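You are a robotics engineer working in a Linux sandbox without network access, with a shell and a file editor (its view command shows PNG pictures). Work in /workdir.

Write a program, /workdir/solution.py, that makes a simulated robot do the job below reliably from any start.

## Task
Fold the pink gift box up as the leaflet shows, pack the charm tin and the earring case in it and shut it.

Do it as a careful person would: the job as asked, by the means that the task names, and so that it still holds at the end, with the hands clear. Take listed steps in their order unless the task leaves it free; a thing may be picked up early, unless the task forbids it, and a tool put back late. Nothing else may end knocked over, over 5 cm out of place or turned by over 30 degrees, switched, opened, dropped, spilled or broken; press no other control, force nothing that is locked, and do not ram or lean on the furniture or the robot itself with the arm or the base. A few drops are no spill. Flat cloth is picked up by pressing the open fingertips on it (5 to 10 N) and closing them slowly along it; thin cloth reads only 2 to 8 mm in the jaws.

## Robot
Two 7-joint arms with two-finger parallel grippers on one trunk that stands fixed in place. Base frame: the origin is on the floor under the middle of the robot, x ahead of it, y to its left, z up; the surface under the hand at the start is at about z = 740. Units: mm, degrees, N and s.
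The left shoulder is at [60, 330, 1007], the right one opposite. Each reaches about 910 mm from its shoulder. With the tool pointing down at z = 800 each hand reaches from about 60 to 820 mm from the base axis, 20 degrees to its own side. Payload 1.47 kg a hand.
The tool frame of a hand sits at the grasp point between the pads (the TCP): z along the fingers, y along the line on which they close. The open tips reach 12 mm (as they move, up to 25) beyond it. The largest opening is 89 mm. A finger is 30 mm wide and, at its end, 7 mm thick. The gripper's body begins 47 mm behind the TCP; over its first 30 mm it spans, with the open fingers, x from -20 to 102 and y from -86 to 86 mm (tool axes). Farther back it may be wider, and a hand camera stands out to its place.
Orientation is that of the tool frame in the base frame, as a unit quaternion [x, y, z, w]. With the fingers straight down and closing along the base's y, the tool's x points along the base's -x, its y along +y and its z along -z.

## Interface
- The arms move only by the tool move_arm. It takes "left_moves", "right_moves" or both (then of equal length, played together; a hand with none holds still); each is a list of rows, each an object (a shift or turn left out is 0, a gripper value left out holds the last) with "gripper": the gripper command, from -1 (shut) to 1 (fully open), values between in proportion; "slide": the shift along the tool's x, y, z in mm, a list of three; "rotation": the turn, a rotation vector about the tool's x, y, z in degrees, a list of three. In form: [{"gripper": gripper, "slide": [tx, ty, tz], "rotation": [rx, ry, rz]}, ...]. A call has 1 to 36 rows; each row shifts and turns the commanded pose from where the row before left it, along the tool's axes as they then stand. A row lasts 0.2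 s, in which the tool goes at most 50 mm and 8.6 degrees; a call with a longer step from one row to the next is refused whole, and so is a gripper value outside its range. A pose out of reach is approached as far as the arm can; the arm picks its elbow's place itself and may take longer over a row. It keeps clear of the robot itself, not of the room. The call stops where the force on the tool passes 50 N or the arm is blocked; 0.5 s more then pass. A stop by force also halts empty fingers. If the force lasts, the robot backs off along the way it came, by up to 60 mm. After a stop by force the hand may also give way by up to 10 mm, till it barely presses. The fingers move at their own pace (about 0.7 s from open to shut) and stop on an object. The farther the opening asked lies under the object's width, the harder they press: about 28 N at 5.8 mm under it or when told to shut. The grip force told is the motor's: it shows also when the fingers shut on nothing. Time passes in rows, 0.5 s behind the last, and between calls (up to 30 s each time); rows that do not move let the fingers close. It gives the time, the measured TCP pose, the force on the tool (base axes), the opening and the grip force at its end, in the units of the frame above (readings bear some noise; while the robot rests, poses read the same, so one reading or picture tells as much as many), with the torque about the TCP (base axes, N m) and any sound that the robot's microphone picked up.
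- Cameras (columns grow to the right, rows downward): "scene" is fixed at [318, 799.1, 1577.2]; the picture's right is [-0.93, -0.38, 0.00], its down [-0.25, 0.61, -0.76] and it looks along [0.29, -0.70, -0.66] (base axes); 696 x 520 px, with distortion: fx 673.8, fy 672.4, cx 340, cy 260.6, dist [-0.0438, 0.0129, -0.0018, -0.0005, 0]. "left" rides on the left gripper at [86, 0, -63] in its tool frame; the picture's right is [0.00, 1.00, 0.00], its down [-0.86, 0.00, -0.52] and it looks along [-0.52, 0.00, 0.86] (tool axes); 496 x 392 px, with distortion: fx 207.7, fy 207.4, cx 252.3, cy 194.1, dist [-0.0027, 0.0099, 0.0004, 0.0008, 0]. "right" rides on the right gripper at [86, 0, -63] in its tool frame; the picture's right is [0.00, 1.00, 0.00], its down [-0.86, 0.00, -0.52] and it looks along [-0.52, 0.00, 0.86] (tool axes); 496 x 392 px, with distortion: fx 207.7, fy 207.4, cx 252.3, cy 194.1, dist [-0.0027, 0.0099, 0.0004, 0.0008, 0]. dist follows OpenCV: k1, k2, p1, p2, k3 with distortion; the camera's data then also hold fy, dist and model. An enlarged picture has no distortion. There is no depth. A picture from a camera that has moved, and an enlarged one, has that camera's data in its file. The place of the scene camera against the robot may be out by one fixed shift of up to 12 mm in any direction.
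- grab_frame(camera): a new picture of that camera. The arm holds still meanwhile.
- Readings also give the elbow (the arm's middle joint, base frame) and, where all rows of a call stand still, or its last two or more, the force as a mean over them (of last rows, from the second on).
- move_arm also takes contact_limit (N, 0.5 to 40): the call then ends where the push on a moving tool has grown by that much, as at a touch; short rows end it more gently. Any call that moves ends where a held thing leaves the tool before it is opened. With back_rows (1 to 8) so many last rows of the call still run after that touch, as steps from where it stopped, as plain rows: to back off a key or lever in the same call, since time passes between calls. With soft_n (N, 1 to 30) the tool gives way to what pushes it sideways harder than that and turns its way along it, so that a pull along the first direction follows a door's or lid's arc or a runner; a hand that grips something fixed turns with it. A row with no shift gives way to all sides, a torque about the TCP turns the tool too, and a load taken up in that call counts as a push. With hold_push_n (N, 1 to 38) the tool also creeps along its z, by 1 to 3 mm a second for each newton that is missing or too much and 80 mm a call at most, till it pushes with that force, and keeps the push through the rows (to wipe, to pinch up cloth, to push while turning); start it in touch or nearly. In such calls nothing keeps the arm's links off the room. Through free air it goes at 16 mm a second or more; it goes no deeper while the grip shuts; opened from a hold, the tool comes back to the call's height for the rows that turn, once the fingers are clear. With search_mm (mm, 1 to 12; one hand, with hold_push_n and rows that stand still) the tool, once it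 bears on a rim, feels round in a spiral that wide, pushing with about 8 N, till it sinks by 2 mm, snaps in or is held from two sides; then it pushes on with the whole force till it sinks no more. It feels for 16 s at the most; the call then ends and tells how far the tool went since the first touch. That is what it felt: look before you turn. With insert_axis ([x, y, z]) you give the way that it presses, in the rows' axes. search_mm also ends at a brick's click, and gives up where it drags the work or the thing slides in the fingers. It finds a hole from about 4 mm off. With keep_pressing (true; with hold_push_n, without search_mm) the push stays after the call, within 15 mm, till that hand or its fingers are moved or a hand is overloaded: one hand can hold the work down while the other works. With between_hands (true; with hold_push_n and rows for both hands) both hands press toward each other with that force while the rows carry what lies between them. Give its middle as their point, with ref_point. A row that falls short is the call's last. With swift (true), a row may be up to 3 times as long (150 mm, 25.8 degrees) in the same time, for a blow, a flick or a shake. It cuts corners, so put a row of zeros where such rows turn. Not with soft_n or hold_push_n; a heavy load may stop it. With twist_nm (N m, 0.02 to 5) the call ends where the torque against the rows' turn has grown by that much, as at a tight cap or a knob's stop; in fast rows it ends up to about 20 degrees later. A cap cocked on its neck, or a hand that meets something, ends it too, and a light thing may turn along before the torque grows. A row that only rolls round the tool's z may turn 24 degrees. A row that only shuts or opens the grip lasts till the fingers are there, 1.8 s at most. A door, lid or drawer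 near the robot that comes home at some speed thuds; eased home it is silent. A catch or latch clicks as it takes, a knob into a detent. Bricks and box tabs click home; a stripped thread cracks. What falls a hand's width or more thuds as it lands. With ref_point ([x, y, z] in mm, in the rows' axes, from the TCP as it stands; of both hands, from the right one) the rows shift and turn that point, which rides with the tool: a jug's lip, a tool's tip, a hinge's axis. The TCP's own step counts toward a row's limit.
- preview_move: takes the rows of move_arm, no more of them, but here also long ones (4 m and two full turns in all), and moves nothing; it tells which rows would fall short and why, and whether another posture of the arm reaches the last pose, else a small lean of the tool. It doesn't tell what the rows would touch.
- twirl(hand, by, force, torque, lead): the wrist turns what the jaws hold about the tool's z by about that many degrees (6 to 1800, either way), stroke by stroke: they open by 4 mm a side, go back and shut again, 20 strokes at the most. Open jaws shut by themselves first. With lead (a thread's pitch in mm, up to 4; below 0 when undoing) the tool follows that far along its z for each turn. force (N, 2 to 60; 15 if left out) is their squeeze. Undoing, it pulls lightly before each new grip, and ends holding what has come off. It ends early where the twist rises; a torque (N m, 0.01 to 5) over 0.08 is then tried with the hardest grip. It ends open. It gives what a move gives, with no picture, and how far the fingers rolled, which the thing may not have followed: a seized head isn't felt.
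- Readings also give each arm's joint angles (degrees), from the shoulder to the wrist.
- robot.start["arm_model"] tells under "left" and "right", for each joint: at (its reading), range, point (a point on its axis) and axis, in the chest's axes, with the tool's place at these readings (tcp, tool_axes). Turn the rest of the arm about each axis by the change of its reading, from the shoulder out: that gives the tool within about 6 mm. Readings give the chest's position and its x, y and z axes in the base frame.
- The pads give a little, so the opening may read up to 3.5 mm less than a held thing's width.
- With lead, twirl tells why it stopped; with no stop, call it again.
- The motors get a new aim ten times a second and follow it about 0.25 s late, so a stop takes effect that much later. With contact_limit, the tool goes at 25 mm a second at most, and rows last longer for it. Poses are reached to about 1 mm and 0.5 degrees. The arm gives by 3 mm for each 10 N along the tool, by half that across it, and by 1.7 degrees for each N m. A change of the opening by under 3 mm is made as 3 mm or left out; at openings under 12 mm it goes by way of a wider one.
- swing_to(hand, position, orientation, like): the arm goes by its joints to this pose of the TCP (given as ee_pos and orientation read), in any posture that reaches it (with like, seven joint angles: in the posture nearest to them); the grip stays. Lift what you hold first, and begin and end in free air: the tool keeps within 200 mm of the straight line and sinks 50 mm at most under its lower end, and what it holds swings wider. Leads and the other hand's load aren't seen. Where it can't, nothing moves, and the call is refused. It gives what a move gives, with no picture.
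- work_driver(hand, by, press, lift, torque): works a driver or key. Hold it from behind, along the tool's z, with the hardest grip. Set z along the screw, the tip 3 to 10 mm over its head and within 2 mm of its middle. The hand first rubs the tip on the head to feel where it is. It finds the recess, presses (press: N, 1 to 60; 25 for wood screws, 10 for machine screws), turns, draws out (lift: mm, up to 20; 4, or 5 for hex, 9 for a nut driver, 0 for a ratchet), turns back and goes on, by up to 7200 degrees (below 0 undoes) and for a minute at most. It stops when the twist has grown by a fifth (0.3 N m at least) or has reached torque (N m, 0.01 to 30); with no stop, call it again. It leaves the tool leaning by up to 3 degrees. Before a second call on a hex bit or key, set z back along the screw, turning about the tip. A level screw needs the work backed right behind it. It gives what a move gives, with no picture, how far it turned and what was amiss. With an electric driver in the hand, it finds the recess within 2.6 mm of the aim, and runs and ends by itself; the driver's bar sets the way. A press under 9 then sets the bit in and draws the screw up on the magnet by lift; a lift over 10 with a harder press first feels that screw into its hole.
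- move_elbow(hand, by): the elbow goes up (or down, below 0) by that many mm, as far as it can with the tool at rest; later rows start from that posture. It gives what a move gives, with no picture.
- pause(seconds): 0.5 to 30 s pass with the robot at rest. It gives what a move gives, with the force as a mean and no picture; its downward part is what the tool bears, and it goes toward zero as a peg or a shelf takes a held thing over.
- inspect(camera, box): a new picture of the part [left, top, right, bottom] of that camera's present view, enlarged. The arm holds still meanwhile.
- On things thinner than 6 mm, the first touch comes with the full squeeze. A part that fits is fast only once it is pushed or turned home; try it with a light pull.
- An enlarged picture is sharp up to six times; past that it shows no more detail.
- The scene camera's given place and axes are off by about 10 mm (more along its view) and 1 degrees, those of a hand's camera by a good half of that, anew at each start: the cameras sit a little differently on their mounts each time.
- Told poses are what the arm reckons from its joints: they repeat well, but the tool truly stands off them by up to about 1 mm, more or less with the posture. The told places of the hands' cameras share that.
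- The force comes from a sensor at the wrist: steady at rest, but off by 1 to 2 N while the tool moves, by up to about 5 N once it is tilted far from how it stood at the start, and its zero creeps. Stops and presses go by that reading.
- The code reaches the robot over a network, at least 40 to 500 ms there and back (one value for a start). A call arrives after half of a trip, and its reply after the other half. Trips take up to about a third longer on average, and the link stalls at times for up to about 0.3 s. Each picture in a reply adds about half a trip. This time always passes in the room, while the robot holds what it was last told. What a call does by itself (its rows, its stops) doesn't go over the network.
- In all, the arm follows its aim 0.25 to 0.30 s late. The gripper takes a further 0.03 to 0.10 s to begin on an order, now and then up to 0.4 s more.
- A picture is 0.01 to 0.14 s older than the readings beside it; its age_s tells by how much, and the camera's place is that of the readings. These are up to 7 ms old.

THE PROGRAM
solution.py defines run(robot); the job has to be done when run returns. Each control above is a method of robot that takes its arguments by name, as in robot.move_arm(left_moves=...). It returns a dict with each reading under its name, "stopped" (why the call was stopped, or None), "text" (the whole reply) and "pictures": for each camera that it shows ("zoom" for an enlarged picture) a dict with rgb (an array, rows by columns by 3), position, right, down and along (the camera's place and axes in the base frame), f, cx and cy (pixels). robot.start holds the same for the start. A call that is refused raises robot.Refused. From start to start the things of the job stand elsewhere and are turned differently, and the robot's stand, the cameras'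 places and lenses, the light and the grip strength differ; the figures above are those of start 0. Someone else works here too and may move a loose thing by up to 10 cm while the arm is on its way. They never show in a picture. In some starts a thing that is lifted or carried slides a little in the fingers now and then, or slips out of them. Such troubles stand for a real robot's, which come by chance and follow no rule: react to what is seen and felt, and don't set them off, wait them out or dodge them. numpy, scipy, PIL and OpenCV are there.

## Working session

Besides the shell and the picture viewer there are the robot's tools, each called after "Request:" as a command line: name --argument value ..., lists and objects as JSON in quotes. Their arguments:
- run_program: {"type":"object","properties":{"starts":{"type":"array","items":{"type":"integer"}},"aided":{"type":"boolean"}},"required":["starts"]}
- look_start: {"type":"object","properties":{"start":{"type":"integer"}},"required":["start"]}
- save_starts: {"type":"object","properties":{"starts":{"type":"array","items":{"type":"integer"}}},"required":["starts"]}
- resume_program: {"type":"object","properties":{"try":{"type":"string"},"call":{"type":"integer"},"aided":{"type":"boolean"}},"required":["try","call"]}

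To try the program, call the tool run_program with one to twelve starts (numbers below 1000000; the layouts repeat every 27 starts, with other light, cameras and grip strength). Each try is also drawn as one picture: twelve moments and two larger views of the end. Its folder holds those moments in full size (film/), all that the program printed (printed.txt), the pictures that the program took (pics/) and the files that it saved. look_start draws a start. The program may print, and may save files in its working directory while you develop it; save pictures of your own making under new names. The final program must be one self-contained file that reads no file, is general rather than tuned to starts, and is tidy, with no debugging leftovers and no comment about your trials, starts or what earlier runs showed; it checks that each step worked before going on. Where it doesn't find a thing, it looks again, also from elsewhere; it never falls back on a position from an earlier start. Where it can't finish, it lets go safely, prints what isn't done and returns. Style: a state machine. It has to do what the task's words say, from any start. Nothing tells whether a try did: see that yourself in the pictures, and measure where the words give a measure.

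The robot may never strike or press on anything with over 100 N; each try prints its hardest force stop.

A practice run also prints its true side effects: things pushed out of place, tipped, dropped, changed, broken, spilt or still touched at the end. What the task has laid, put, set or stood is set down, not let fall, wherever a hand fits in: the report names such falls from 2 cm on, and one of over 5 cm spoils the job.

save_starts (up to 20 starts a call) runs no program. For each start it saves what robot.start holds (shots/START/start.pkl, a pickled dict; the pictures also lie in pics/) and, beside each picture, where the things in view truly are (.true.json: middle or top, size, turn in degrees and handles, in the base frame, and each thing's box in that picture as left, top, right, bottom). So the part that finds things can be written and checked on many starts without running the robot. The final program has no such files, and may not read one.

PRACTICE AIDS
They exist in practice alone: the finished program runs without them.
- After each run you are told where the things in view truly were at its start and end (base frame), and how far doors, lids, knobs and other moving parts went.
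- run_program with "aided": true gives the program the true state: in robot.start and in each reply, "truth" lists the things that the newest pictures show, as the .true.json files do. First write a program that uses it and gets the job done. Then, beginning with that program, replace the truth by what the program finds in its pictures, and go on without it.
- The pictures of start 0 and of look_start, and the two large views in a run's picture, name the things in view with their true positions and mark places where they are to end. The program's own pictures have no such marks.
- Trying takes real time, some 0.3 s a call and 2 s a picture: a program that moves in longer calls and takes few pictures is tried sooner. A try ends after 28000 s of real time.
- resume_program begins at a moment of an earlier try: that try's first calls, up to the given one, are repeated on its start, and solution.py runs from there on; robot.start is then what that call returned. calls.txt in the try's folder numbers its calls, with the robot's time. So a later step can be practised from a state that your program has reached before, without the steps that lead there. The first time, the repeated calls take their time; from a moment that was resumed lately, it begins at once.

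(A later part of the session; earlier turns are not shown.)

Request:
run_program --starts '[21]' --aided true

```text
start 21: the program ran to its end; ended at 117 s after 48 calls; force stops 0; side effects: none; picture: runs/015_start21/film.png
truly, at the start (base frame, mm): pink gift box middle [529.0, 27.0, 741.0], turned -97.0 degrees; charm tin middle [531.0, 275.0, 748.0], turned 51.0 degrees; pink gift box inside top [531.0, 27.0, 743.0], turned -97.0 degrees; earring case middle [484.0, -339.0, 748.0], turned -147.0 degrees; pink gift box left front ear middle [451.0, 144.0, 741.0], turned to -0.0 degrees (shut 90.0, open 0.0); pink gift box right front ear middle [424.0, -68.0, 741.0], turned to -0.0 degrees (shut 90.0, open 0.0); pink gift box left side middle [543.0, 133.0, 741.0], turned to -0.0 degrees (shut 90.0, open 0.0); pink gift box wall top middle [409.0, 42.0, 741.0], turned to -0.0 degrees (shut 90.0, open 0.0); pink gift box right side middle [516.0, -80.0, 741.0], turned to -0.0 degrees (shut 90.0, open 0.0); pink gift box front wall middle [438.0, 38.0, 741.0], turned to -0.0 degrees (shut 90.0, open 0.0); pink gift box inner wall middle [381.0, 45.0, 741.0], turned to -0.0 degrees (shut 90.0, open 0.0); pink gift box right back ear middle [607.0, -91.0, 741.0], turned to 0.0 degrees (shut 90.0, open 0.0); pink gift box left back ear middle [634.0, 121.0, 741.0], turned to 0.0 degrees (shut 90.0, open 0.0); pink gift box back wall middle [621.0, 15.0, 741.0], turned to -0.0 degrees (shut 90.0, open 0.0); pink gift box right lid wing middle [698.0, -91.0, 741.0], turned to 0.0 degrees (shut 90.0, open 0.0); pink gift box left lid wing middle [722.0, 99.0, 741.0], turned to 0.0 degrees (shut 90.0, open 0.0)
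truly, at the end (base frame, mm): pink gift box middle [472.0, 9.0, 742.0], turned -90.0 degrees; charm tin middle [531.0, 275.0, 748.0], turned 51.0 degrees; pink gift box inside top [474.0, 9.0, 743.0], turned -90.0 degrees; earring case middle [484.0, -339.0, 748.0], turned -147.0 degrees; pink gift box right back ear middle [541.0, -65.0, 779.0], turned to 79.2 degrees (shut 90.0, open 0.0); pink gift box left front ear middle [403.0, 82.0, 779.0], turned to 78.1 degrees (shut 90.0, open 0.0); pink gift box left side middle [473.0, 105.0, 763.0], turned to 55.3 degrees (shut 90.0, open 0.0); pink gift box left back ear middle [541.0, 82.0, 778.0], turned to 79.7 degrees (shut 90.0, open 0.0); pink gift box back wall middle [565.0, 9.0, 742.0], turned to 0.0 degrees (shut 90.0, open 0.0); pink gift box right lid wing middle [654.0, -87.0, 742.0], turned to 0.1 degrees (shut 90.0, open 0.0); pink gift box right side middle [472.0, -87.0, 762.0], turned to 53.7 degrees (shut 90.0, open 0.0); pink gift box lid middle [652.0, 9.0, 742.0], turned to -0.0 degrees (shut 90.0, open 0.0); pink gift box front wall middle [380.0, 10.0, 742.0], turned to -0.0 degrees (shut 90.0, open 0.0); pink gift box right front ear middle [403.0, -64.0, 779.0], turned to 79.2 degrees (shut 90.0, open 0.0); pink gift box wall top middle [351.0, 10.0, 742.0], turned to -0.0 degrees (shut 90.0, open 0.0); pink gift box inner wall middle [323.0, 10.0, 741.0], turned to -0.0 degrees (shut 90.0, open 0.0)
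truly, parts that move: pink gift box left front ear turns from 90 (shut) to 0 (open) degrees: -0 at the start, -1.4 to 151.4 on the way, 78.1 at the end; pink gift box right front ear turns from 90 (shut) to 0 (open) degrees: -0 at the start, -0 to 153.4 on the way, 79.2 at the end; pink gift box left side turns from 90 (shut) to 0 (open) degrees: -0 at the start, -0 to 135 on the way, 55.3 at the end; pink gift box wall top turns from 90 (shut) to 0 (open) degrees: -0 at the start, -0 to -0 on the way, -0 at the end; pink gift box right side turns from 90 (shut) to 0 (open) degrees: -0 at the start, -0 to 134.1 on the way, 53.7 at the end; pink gift box front wall turns from 90 (shut) to 0 (open) degrees: -0 at the start, -0 to -0 on the way, -0 at the end; pink gift box inner wall turns from 90 (shut) to 0 (open) degrees: -0 at the start, -0 to -0 on the way, -0 at the end; pink gift box right back ear turns from 90 (shut) to 0 (open) degrees: 0 at the start, -0.1 to 153.5 on the way, 79.2 at the end
4 press r[-0.8 31.3 2.6] F[ 4.2 -4.4 15.2] oF[-0.1 -0.1 -0.1] box(-1,1,1) y-97 
5 slid r[-2.2 35.9 0.7] F[-1.1 4.3 9.7] oF[ 0.1 -0.  0. ] box(-9,16,1) y-91 
  stop 6 stopped in row 3 (right hand): the held 
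9 hold l[-33.7 -0.2  6.1] F[ 2. -0.9 16.6] oF[ 0.2 0.2 -0.3] box(0,0,1) y-91 
11 edge r[137.  -0.3 -0.2] F[8.4 0.1 2.1] oF[ 0.6 -1.3 17.1] box(-1,-0,1) y-91 
12 lifted r[118.6 -0.4 37.3] F[ 9.6 -2.3 4.9] oF[-1.4 -0.5 17.3] box(-2,-0,1) y-91 RS=48
15 swept r[66.6 -0. 31. ] F[ 3.2 -0.6 0.5] oF[-2.1 -0.4 17.8] box(-3,-0,1) y-90 RS=134
16 free r[136.  -0.7 31. ] F[ 0.1 0.1 -0.5] oF[-2.2 -0.6 17.6] box(-3,-0,1) y-90 RS=68
19 hold r[38.2 0.1 6.3] F[-0.2 -1.7 18.6] oF[ 0.3 -0.1 0.1] box(0,0,1) y-90 RS=68
21 edge l[-138.1  0.5  -0.3] F[-10.9 -2.  5.6] oF[ 0.7 -1.5 18.6] box(0,1,1) y-90 RS=68
22 lifted l[-118.2  -0.1  37.7] F[-10.6 -2.5  7.3] oF[ 2.4 -1.7 19.1] box(2,1,1) y-90 LS=50 RS=68
25 swept l[-66.5  0.3 31.7] F[-4.3 0.1 1.4] oF[ 2.3 -1.7 19.4] box(2,1,1) y-90 LBE=-1 LFE=-1 LS=135 RS=68
26 free l[-133.9  -0.6  30.7] F[ 0.1 -0.1 -0.1] oF[ 2.5 -1.9 19.9] box(2,1,1) y-90 LBE=-1 LFE=-1 LS=69 RS=68
28 ear l[-50.7 -34.5 14.7] F[ 0.3 -0.5 0.3] oF[ 2.2 -1.4 19.2] box(2,1,1) y-90 LBE=-1 LFE=151 LS=61 RS=68
30 free l[ -69.8 -108.  85.6] F[0.2 0.1 0.2] oF[ 2.1 -1.2 19.1] box(2,1,1) y-90 LBE=-1 LFE=78 LS=54 RS=68
32 ear l[-51.  33.9 15. ] F[ 0.4 0.3 -0.2] oF[ 2.2 -1.4 19.2] box(2,1,1) y-90 LBE=154 LFE=78 LS=62 RS=68
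34 free l[-70.1 107.1 85.8] F[-0.2 -0.1 0.1] oF[ 2. -1.2 19.4] box(2,1,1) y-90 LBE=80 LFE=78 LS=55 RS=68
38 hold l[-46.1  0.3  6.2] F[-0.4 -0.2 11.1] oF[ 0.3 -0.1 -0.6] box(0,0,1) y-90 LBE=80 LFE=78 LS=55 RS=68
40 ear r[ 52.7 -34.7 14.4] F[-0.4 -0.3 -0.6] oF[-0.2 -0.4 11. ] box(0,0,1) y-90 LBE=80 LFE=78 LS=55 RFE=153 RS=60
42 free r[ 70.9 -107.9  85.7] F[ 0.2 -0.3 -0.6] oF[-0.6 -0.3 11.3] box(0,0,1) y-90 LBE=80 LFE=78 LS=55 RFE=79 RS=54
44 ear r[52.4 33.5 14. ] F[-0.7 -0.5 -0.4] oF[-0.4 -0.2 11.1] box(0,0,1) y-90 LBE=80 LFE=78 LS=55 RBE=154 RFE=79 RS=61
46 free r[ 71.5 106.9 85.7] F[ 0.2 -0.  0. ] oF[-0.3 0.2 10.6] box(0,0,1) y-90 LBE=80 LFE=78 LS=55 RBE=79 RFE=79 RS=54
47 end box(-0,-1,2) y-90 LBE=80 LFE=78 LS=55 RBE=79 RFE=79 RS=54
```

```bash
cd /workdir; ls; echo ------; cat lib.py; echo ------; cat steps.py; echo ------; cat solution.py
```

```text
__pycache__
kin.py
lib.py
my
pics
rect.py
runs
shots
solution.py
start0
steps.py
------
import numpy as np, json, pickle
from scipy.spatial.transform import Rotation as Rot
np.set_printoptions(precision=1, suppress=True, linewidth=160)
def unit(v):
    v=np.array(v,float); return v/np.linalg.norm(v)
def frame(z,x):
    z=unit(z); x=np.array(x,float); x=unit(x-z*(x@z)); return np.column_stack([x,np.cross(z,x),z])
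def rz(a): return Rot.from_euler('z',a,degrees=True).as_matrix()
def rax(ax,a): return Rot.from_rotvec(unit(ax)*np.radians(a)).as_matrix()
DOWN=frame([0,0,-1],[-1,0,0])
class Bot:
    def __init__(s,robot):
        s.r=robot; s.cmd={}; s.grip={}; s.last={}; s.truth={}; s.n=0; s.msg=40
        s.take(robot.start); s.sync()
        for h in('left','right'): s.grip[h]=None
    def take(s,r):
        if 'time_s' in r: s.last=dict(r)
        if r.get('truth'):
            for t in r['truth']: s.truth[t['name'].replace('pink gift box','').strip() or 'box']=t
        return r
    def pose(s,h): return np.array(s.last[h+'_ee_pos'],float), Rot.from_quat(s.last[h+'_orientation']).as_matrix()
    def sync(s,*hs):
        for h in hs or ('left','right'): s.cmd[h]=s.pose(h)
    def force(s,h): return np.array(s.last[h+'_ft_force'])
    def rows(s,plans,step=40,turn=8):
        n=max(len(v) for v in plans.values())
        out={h:[] for h in plans}; cur={h:s.cmd[h] for h in plans}
        for i in range(n):
            tg={}; k=1
            for h,v in plans.items():
                w=v[min(i,len(v)-1)]
                p=cur[h][0] if w[0] is None else np.array(w[0],float); R=cur[h][1] if w[1] is None else w[1]
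                rv=Rot.from_matrix(cur[h][1].T@R).as_rotvec()
                tg[h]=(p,R,rv,w[2] if len(w)>2 else None)
                k=max(k,int(np.ceil(np.linalg.norm(p-cur[h][0])/step)),int(np.ceil(np.degrees(np.linalg.norm(rv))/turn)))
            for h,(p,R,rv,g) in tg.items():
                Rc=cur[h][1]; d=(p-cur[h][0])/k
                for j in range(k):
                    row={'slide':[float(x) for x in Rc.T@d],'rotation':[float(x) for x in np.degrees(rv/k)]}
                    if g is not None: row['gripper']=float(g)
                    out[h].append(row); Rc=Rc@Rot.from_rotvec(rv/k).as_matrix()
                cur[h]=(p,R)
        return out,cur
    def move(s,left=None,right=None,step=40,turn=8,**kw):
        plans={h:v for h,v in(('left',left),('right',right)) if v}
        out,cur=s.rows(plans,step,turn)
        n=len(next(iter(out.values())))
        for a in range(0,n,36):
            r=s.take(s.r.move_arm(**{h+'_moves':v[a:a+36] for h,v in out.items()},**kw)); s.n+=1
            for l in r['text'].split('\n'):
                if 'out of reach' in l or 'sound' in l or 'heard' in l: print('  !!',s.n,l[:170])
            if r['stopped']:
                print('  stop',s.n,r['stopped'][:s.msg]); s.sync(*plans); return r
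        s.cmd.update(cur)
        if 'hold_push_n' in kw or 'soft_n' in kw: s.sync(*plans)
        return r
    def preview(s,left=None,right=None):
        plans={h:v for h,v in(('left',left),('right',right)) if v}
        out,cur=s.rows(plans,4000,179)
        return s.r.preview_move(**{h+'_moves':v for h,v in out.items()})
    def swing(s,h,p,R,q3=0):
        from kin import Arm,natural
        q=natural(Arm(h),np.array(p,float),R,q3); kw={}
        if q is not None: kw['like']=[float(x) for x in np.degrees(q)]
        else: print('no IK')
        r=s.take(s.r.swing_to(hand=h,position=[float(x) for x in p],orientation=[float(x) for x in Rot.from_matrix(R).as_quat()],**kw)); s.n+=1
        if r['stopped']: print('STOPPED swing',r['stopped']); s.sync(h)
        else: s.cmd[h]=(np.array(p,float),R)
        return r
    def grab(s,c): s.n+=1; return s.take(s.r.grab_frame(camera=c))['pictures'][c]
    def zoom(s,c,box): s.n+=1; return s.take(s.r.inspect(camera=c,box=[int(b) for b in box]))['pictures']['zoom']
    def boxframe(s):
        t=s.truth['box']; return np.array([t['centre'][0],t['centre'][1],740.]), rz(t['yaw'])
    def angles(s):
        return ' '.join(f"{''.join(w[0] for w in k.split()).upper() if k!='lid' else 'LID'}={t['now']:.0f}" for k,t in sorted(s.truth.items()) if 'now' in t and abs(t['now'])>=1)
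def project(pic,P):
    P=np.atleast_2d(P)-pic['position']; z=P@pic['along']; x=P@pic['right']/z; y=P@pic['down']/z
    if 'dist' in pic:
        k1,k2,p1,p2,k3=pic['dist']; r2=x*x+y*y; f=1+r2*(k1+r2*(k2+r2*k3))
        x,y=x*f+2*p1*x*y+p2*(r2+2*x*x), y*f+p1*(r2+2*y*y)+2*p2*x*y
    return np.stack([pic['cx']+pic['f']*x,pic['cy']+pic.get('fy',pic['f'])*y],1)
def loadpic(path):
    import cv2
    d=json.load(open(path+'.json')); d={k:(np.array(v) if isinstance(v,list) else v) for k,v in d.items()}
    d['rgb']=cv2.imread(path+'.png')[:,:,::-1].copy(); return d
def rectify(pic,o,ex,ey,xr,yr,res=0.5):
    import cv2
    xs=np.arange(xr[0],xr[1],res); ys=np.arange(yr[1],yr[0],-res)
    X,Y=np.meshgrid(xs,ys); P=o+X.reshape(-1,1)*ex+Y.reshape(-1,1)*ey
    uv=project(pic,P).astype(np.float32).reshape(len(ys),len(xs),2)
    return cv2.remap(pic['rgb'],uv[...,0],uv[...,1],cv2.INTER_CUBIC)
TIP=24.5
def tcp(tip,R,ext=TIP): return np.array(tip,float)-R[:,2]*ext
def rep(b,tag=''):
    s=tag
    for h in('left','right'):
        p,R=b.pose(h); s+=f" | {h[0]} tip{p+R[:,2]*TIP} F{b.force(h)} w{b.last[h+'_width']}"
    print(b.n,s); t=b.truth['box']; print('     box',t['centre'],t['yaw'],t['tilt'],b.angles())
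def ext(w):
    """tip beyond TCP at opening w"""
    s=lambda w: np.sqrt(max(0,42.0**2-(np.clip(w,0,89)/2-8.5)**2))
    return np.interp(w,[0,20,40,60,75,88.7],[24.5,25.2,23.9,20.8,16.9,12])
def gcmd(w): return float(np.clip(w/88.7*2-1,-1,1))
def hold(b,h,n,rows=4):
    R=b.cmd[h][1]
    return b.move(**{h:[(None,None)]*rows},hold_push_n=n,keep_pressing=True,insert_axis=[float(v) for v in R.T@[0,0,-1]])
------
from lib import *
SG={'right':1,'left':-1}; OTHER={'right':'left','left':'right'}
T=2.7; X=np.array([1.,0,0]); Y=np.array([0,1.,0]); Z=np.array([0,0,1.])
STILL=[(None,None)]
def ori(cam,lean=(0,0)):
    """box-frame tool axes: camera toward cam, hand leaning toward lean (degrees)"""
    R=frame(-Z,cam); a=np.hypot(*lean)
    return R if a<1e-6 else rax(np.cross(Z,[lean[0],lean[1],0]),a)@R
def cs(a): return np.cos(np.radians(a)),np.sin(np.radians(a))
class Job:
    def __init__(s,robot):
        s.b=Bot(robot); s.find()
    def find(s): s.o,s.B=s.b.boxframe()
    def P(s,tip,R,g=None,e=TIP):
        R=s.B@R; return (s.o+s.B@np.array(tip,float)-R[:,2]*e,R,g)
    def tip(s,h,cmd=False):
        p,R=s.b.cmd[h] if cmd else s.b.pose(h); return s.B.T@(p+R[:,2]*ext(s.b.last[h+'_width'])-s.o)
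    def F(s,h): return s.B.T@np.array(s.b.last.get(h+'_mean force',s.b.force(h)))
    def go(s,h,wps,**kw): return s.b.move(**{h:wps},**kw)
    def say(s,tag,h=None):
        t=s.b.truth['box']; d=s.B.T@(np.array(t['centre'])-s.o)
        x=f" {h[0]}{s.tip(h)} F{s.F(h)} oF{s.F(OTHER[h])}" if h else ''
        print(f"{s.b.n} {tag}{x} box({d[0]:.0f},{d[1]:.0f},{d[2]:.0f}) y{t['yaw']:.0f} {s.b.angles()}".replace('  ',' '))
    def rise(s,h,z=100):
        p,R=s.b.cmd[h]; return (p+Z*max(0,z-s.tip(h,True)[2]),R)
    def hold(s,h,x,y,n=20,lean=15,z0=T,cam=None,over=90,leanv=None):
        R=ori(SG[h]*X if cam is None else cam,(SG[h]*lean,0) if leanv is None else leanv)
        low=max(abs(R[2,0])*12+4*(abs(R[2,0])+abs(R[2,2])-1)*0,0)+abs(R[2,1])*6.25+4*(1-abs(R[2,2]))
        s.go(h,[s.rise(h,over),s.P((x,y,over),R,-1),s.P((x,y,z0+low+6),R)])
        q=s.P((x,y,z0+low),R); s.go(h,[q,(q[0]+s.press(h,q[0],n),q[1])],step=3)
        s.find(); s.say('hold',h)
    def press(s,h,p,n):
        r=p-[60,-330*SG[h],0]; r[2]=0
        return -unit(r)*0.25*n-Z*n/2
    def lift(s,h,H,u,L,top=55,pre=7,cam=Y,over=90):
        R=ori(cam); H=np.array([H[0],H[1],0.])
        def Q(a,r,dz=0):
            c,sn=cs(a); return s.P(H+u*(r*c+6.25)+Z*(r*sn+dz),R,-1)
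        s.go(h,[s.rise(h,over),Q(0,L+5,over),Q(0,L+5,6)])
        s.go(h,[Q(0,L+5,-1),Q(0,L-pre,-1)],step=4); s.say('edge',h)
        s.go(h,[Q(a,L-pre) for a in np.arange(5,top+1,5)]); s.say('lifted',h)
        s.go(h,[Q(top,L+12)])
    def sweep(s,h,H,u,L,top,a0=15,d=8,back=55):
        R=ori(u if abs(u[0])>0.5 else u); H=np.array([H[0],H[1],T/2])
        def Q(a,out=0):
            c,sn=cs(a)
            if a<=90: C=H+u*(L*c+T/2*sn+4-1+out)+Z*(L*sn-T/2*c-d)
            else: C=H+u*((L-d)*c+(T/2+3)*sn)+Z*((L-d)*sn-(T/2+3)*c)
            return s.P(C+u*12-Z*4+Z*max(0,6-C[2]),R)
        q=Q(a0,8)
        s.go(h,[(q[0]+Z*40,q[1]),q])
        s.go(h,[Q(a) for a in np.linspace(a0,top,int((top-a0)/7)+1)]+STILL); s.say('swept',h)
        s.go(h,[Q(a) for a in np.linspace(top,back,6)]+[Q(back,8)]); s.say('free',h)
    def side(s,h):
        g=SG[h]
        s.go(h,[s.rise(h,90),s.P((g*140,0,90),ori(Y))])
        s.hold(OTHER[h],-g*35,0,n=24)
        s.lift(h,(g*81.45,0),g*X,51)
        s.sweep(h,(g*81.45,0),g*X,51.4,136)
    def ear(s,h,f,top=160,r=42,z=14):
        g=SG[h]; R=ori(g*X); H=np.array([g*(81.45+2),f*63.15,0])
        def Q(e,out=0):
            c,sn=cs(e); d=np.array([-g*sn,f*c,0]); n=np.array([g*c,f*sn,0])
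            corner=np.array([g*16*np.clip(c*4,-1,1),f*10*np.clip(sn*4,0,1),0])
            return s.P(H+d*r+n*(T/2+out)+corner+Z*z,R)
        q=Q(0,42)
        s.go(h,[s.rise(h,85),(q[0]+Z*(85-z),q[1]),q])
        s.go(h,[Q(0,28),Q(0,14)]+[Q(e) for e in np.linspace(0,top,20)]+STILL)
        s.say('ear',h)
        s.go(h,[Q(e) for e in np.linspace(top,60,8)]+[Q(60,14)]); s.go(h,[s.rise(h,85)]); s.say('free',h)
    def slide(s,h,c,yaw):
        R=ori(Y); e=ext(88.7)
        s.go(h,[s.P((0,30,100),R,1,e),s.P((0,30,10),R,1,e)])
        s.go(h,[s.P((0,30,T-11),R,1,e)],step=3); s.say('press',h)
        s.o=np.array([c[0],c[1],740.]); s.B=rz(yaw)
        s.go(h,[s.P((0,30,T-11),R,1,e)],step=8,turn=4); s.say('slid',h)
        s.go(h,[s.P((0,30,100),R,1,e)]); s.find()
------
import sys; sys.path.insert(0,'/workdir')
from steps import *
def run(robot):
    j=Job(robot); b=j.b
    for h in SG: b.swing(h,*j.P((SG[h]*200,0,200),ori(Y))[:2])
    j.slide('right',(460,0),-90)
    j.side('right'); j.side('left')
    for f in(-1,1): j.ear('left',f)
    j.go('left',[j.P((-140,0,90),ori(-X))])
    j.go('right',[j.rise('right',90),j.P((140,0,90),ori(X))])
    j.hold('left',-45,0,n=14)
    for f in(-1,1): j.ear('right',f)
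    j.go('left',[j.rise('left',100)]); j.say('end')
    b.grab('scene')
```

```bash
cd /workdir; cat kin.py; ls runs; ls runs/015_start21 runs/015_start21/film; ls my | head -100
```

```text
import numpy as np, pickle
from scipy.spatial.transform import Rotation as Rot
S=pickle.load(open('/workdir/shots/0/start.pkl','rb'))
def rodr(a,t):
    K=np.array([[0,-a[2],a[1]],[a[2],0,-a[0]],[-a[1],a[0],0]]); return np.eye(3)+np.sin(t)*K+(1-np.cos(t))*K@K
class Arm:
    def __init__(s,h,start=S):
        m=start['arm_model'][h]; s.q0=np.radians(m['at']); s.lim=np.radians(m['range'])
        s.pt=np.array(m['point'])+[0,0,1007]; s.ax=np.array(m['axis']); s.ax/=np.linalg.norm(s.ax,axis=1)[:,None]
        s.tcp=np.array(m['tcp'])+[0,0,1007]; s.R=np.array(m['tool_axes']).T
    def fk(s,q):
        R=np.eye(3); t=np.zeros(3); P=[];A=[]
        for i in range(7):
            P.append(R@s.pt[i]+t); A.append(R@s.ax[i])
            Ri=rodr(s.ax[i],q[i]-s.q0[i]); t=t+R@(s.pt[i]-Ri@s.pt[i]); R=R@Ri
        return R@s.tcp+t,R@s.R,np.array(P),np.array(A)
    def ik(s,p,R,q,it=60):
        q=q.copy()
        for _ in range(it):
            pp,RR,P,A=s.fk(q)
            e=np.r_[(p-pp)/300,Rot.from_matrix(R@RR.T).as_rotvec()]
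            if np.linalg.norm(e)<1e-3: return q,True
            J=np.vstack([np.cross(A,pp-P).T/300,A.T])
            d=J.T@np.linalg.solve(J@J.T+1e-3*np.eye(6),e); d*=min(1,0.3/np.abs(d).max())
            q=np.clip(q+d,s.lim[:,0],s.lim[:,1])
        return q,False
if __name__=='__main__':
    np.set_printoptions(precision=1,suppress=True)
    for h in('left','right'):
        a=Arm(h); p,R,P,A=a.fk(np.zeros(7)); print(h,p,R,P,A,sep='\n')
        p,R,P,A=a.fk(np.radians([31.2, 58.7, 10.2, 21.7, 8.1, 120.3, -138.8])); print(p,Rot.from_matrix(R).as_quat()*100)
def natural(a,p,R,q3=0.):
    """IK with joint 3 held near q3 (elbow up)."""
    sg=a.ax[0][2]
    d=p-R[:,2]*247-a.pt[0]
    best=None
    for q7 in (0,2.2,-2.2):
      for q5 in (0,1.2,-1.2):
        q=np.array([sg*np.arctan2(d[1],d[0]),0.3,np.radians(q3),1.8,q5,1.1,q7])
        for _ in range(80):
            pp,RR,P,A=a.fk(q)
            e=np.r_[(p-pp)/300,Rot.from_matrix(R@RR.T).as_rotvec()]
            if np.linalg.norm(e)<1e-3: break
            J=np.vstack([np.cross(A,pp-P).T/300,A.T]); J[:,2]=0
            dq=J.T@np.linalg.solve(J@J.T+1e-4*np.eye(6),e); dq*=min(1,0.4/np.abs(dq).max())
            q=np.clip(q+dq,a.lim[:,0],a.lim[:,1])
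        else: continue
        c=abs(q[4])+0.3*abs(q[6])+(5 if q[3]>np.radians(165) else 0)
        if best is None or c<best[0]: best=(c,q)
        if abs(q[4])<1.5: return q
    return None if best is None else best[1]
003_start15
004_start23
005_start23
006_start23
007_start23
008_start23
009_start23
010_start23
011_start23
012_start23
013_start21
014_start21
015_start21
runs/015_start21:
calls.txt
film
film.png
pics
printed.txt
solution.py

runs/015_start21/film:
00_0s.png
01_15s.png
02_27s.png
03_34s.png
04_46s.png
05_58s.png
06_72s.png
07_83s.png
08_93s.png
09_100s.png
10_114s.png
11_117s.png
leaf.jpg
rect.jpg
rect.png
scenes0.jpg
scenes1.jpg
scenes2.jpg
tops.jpg
```

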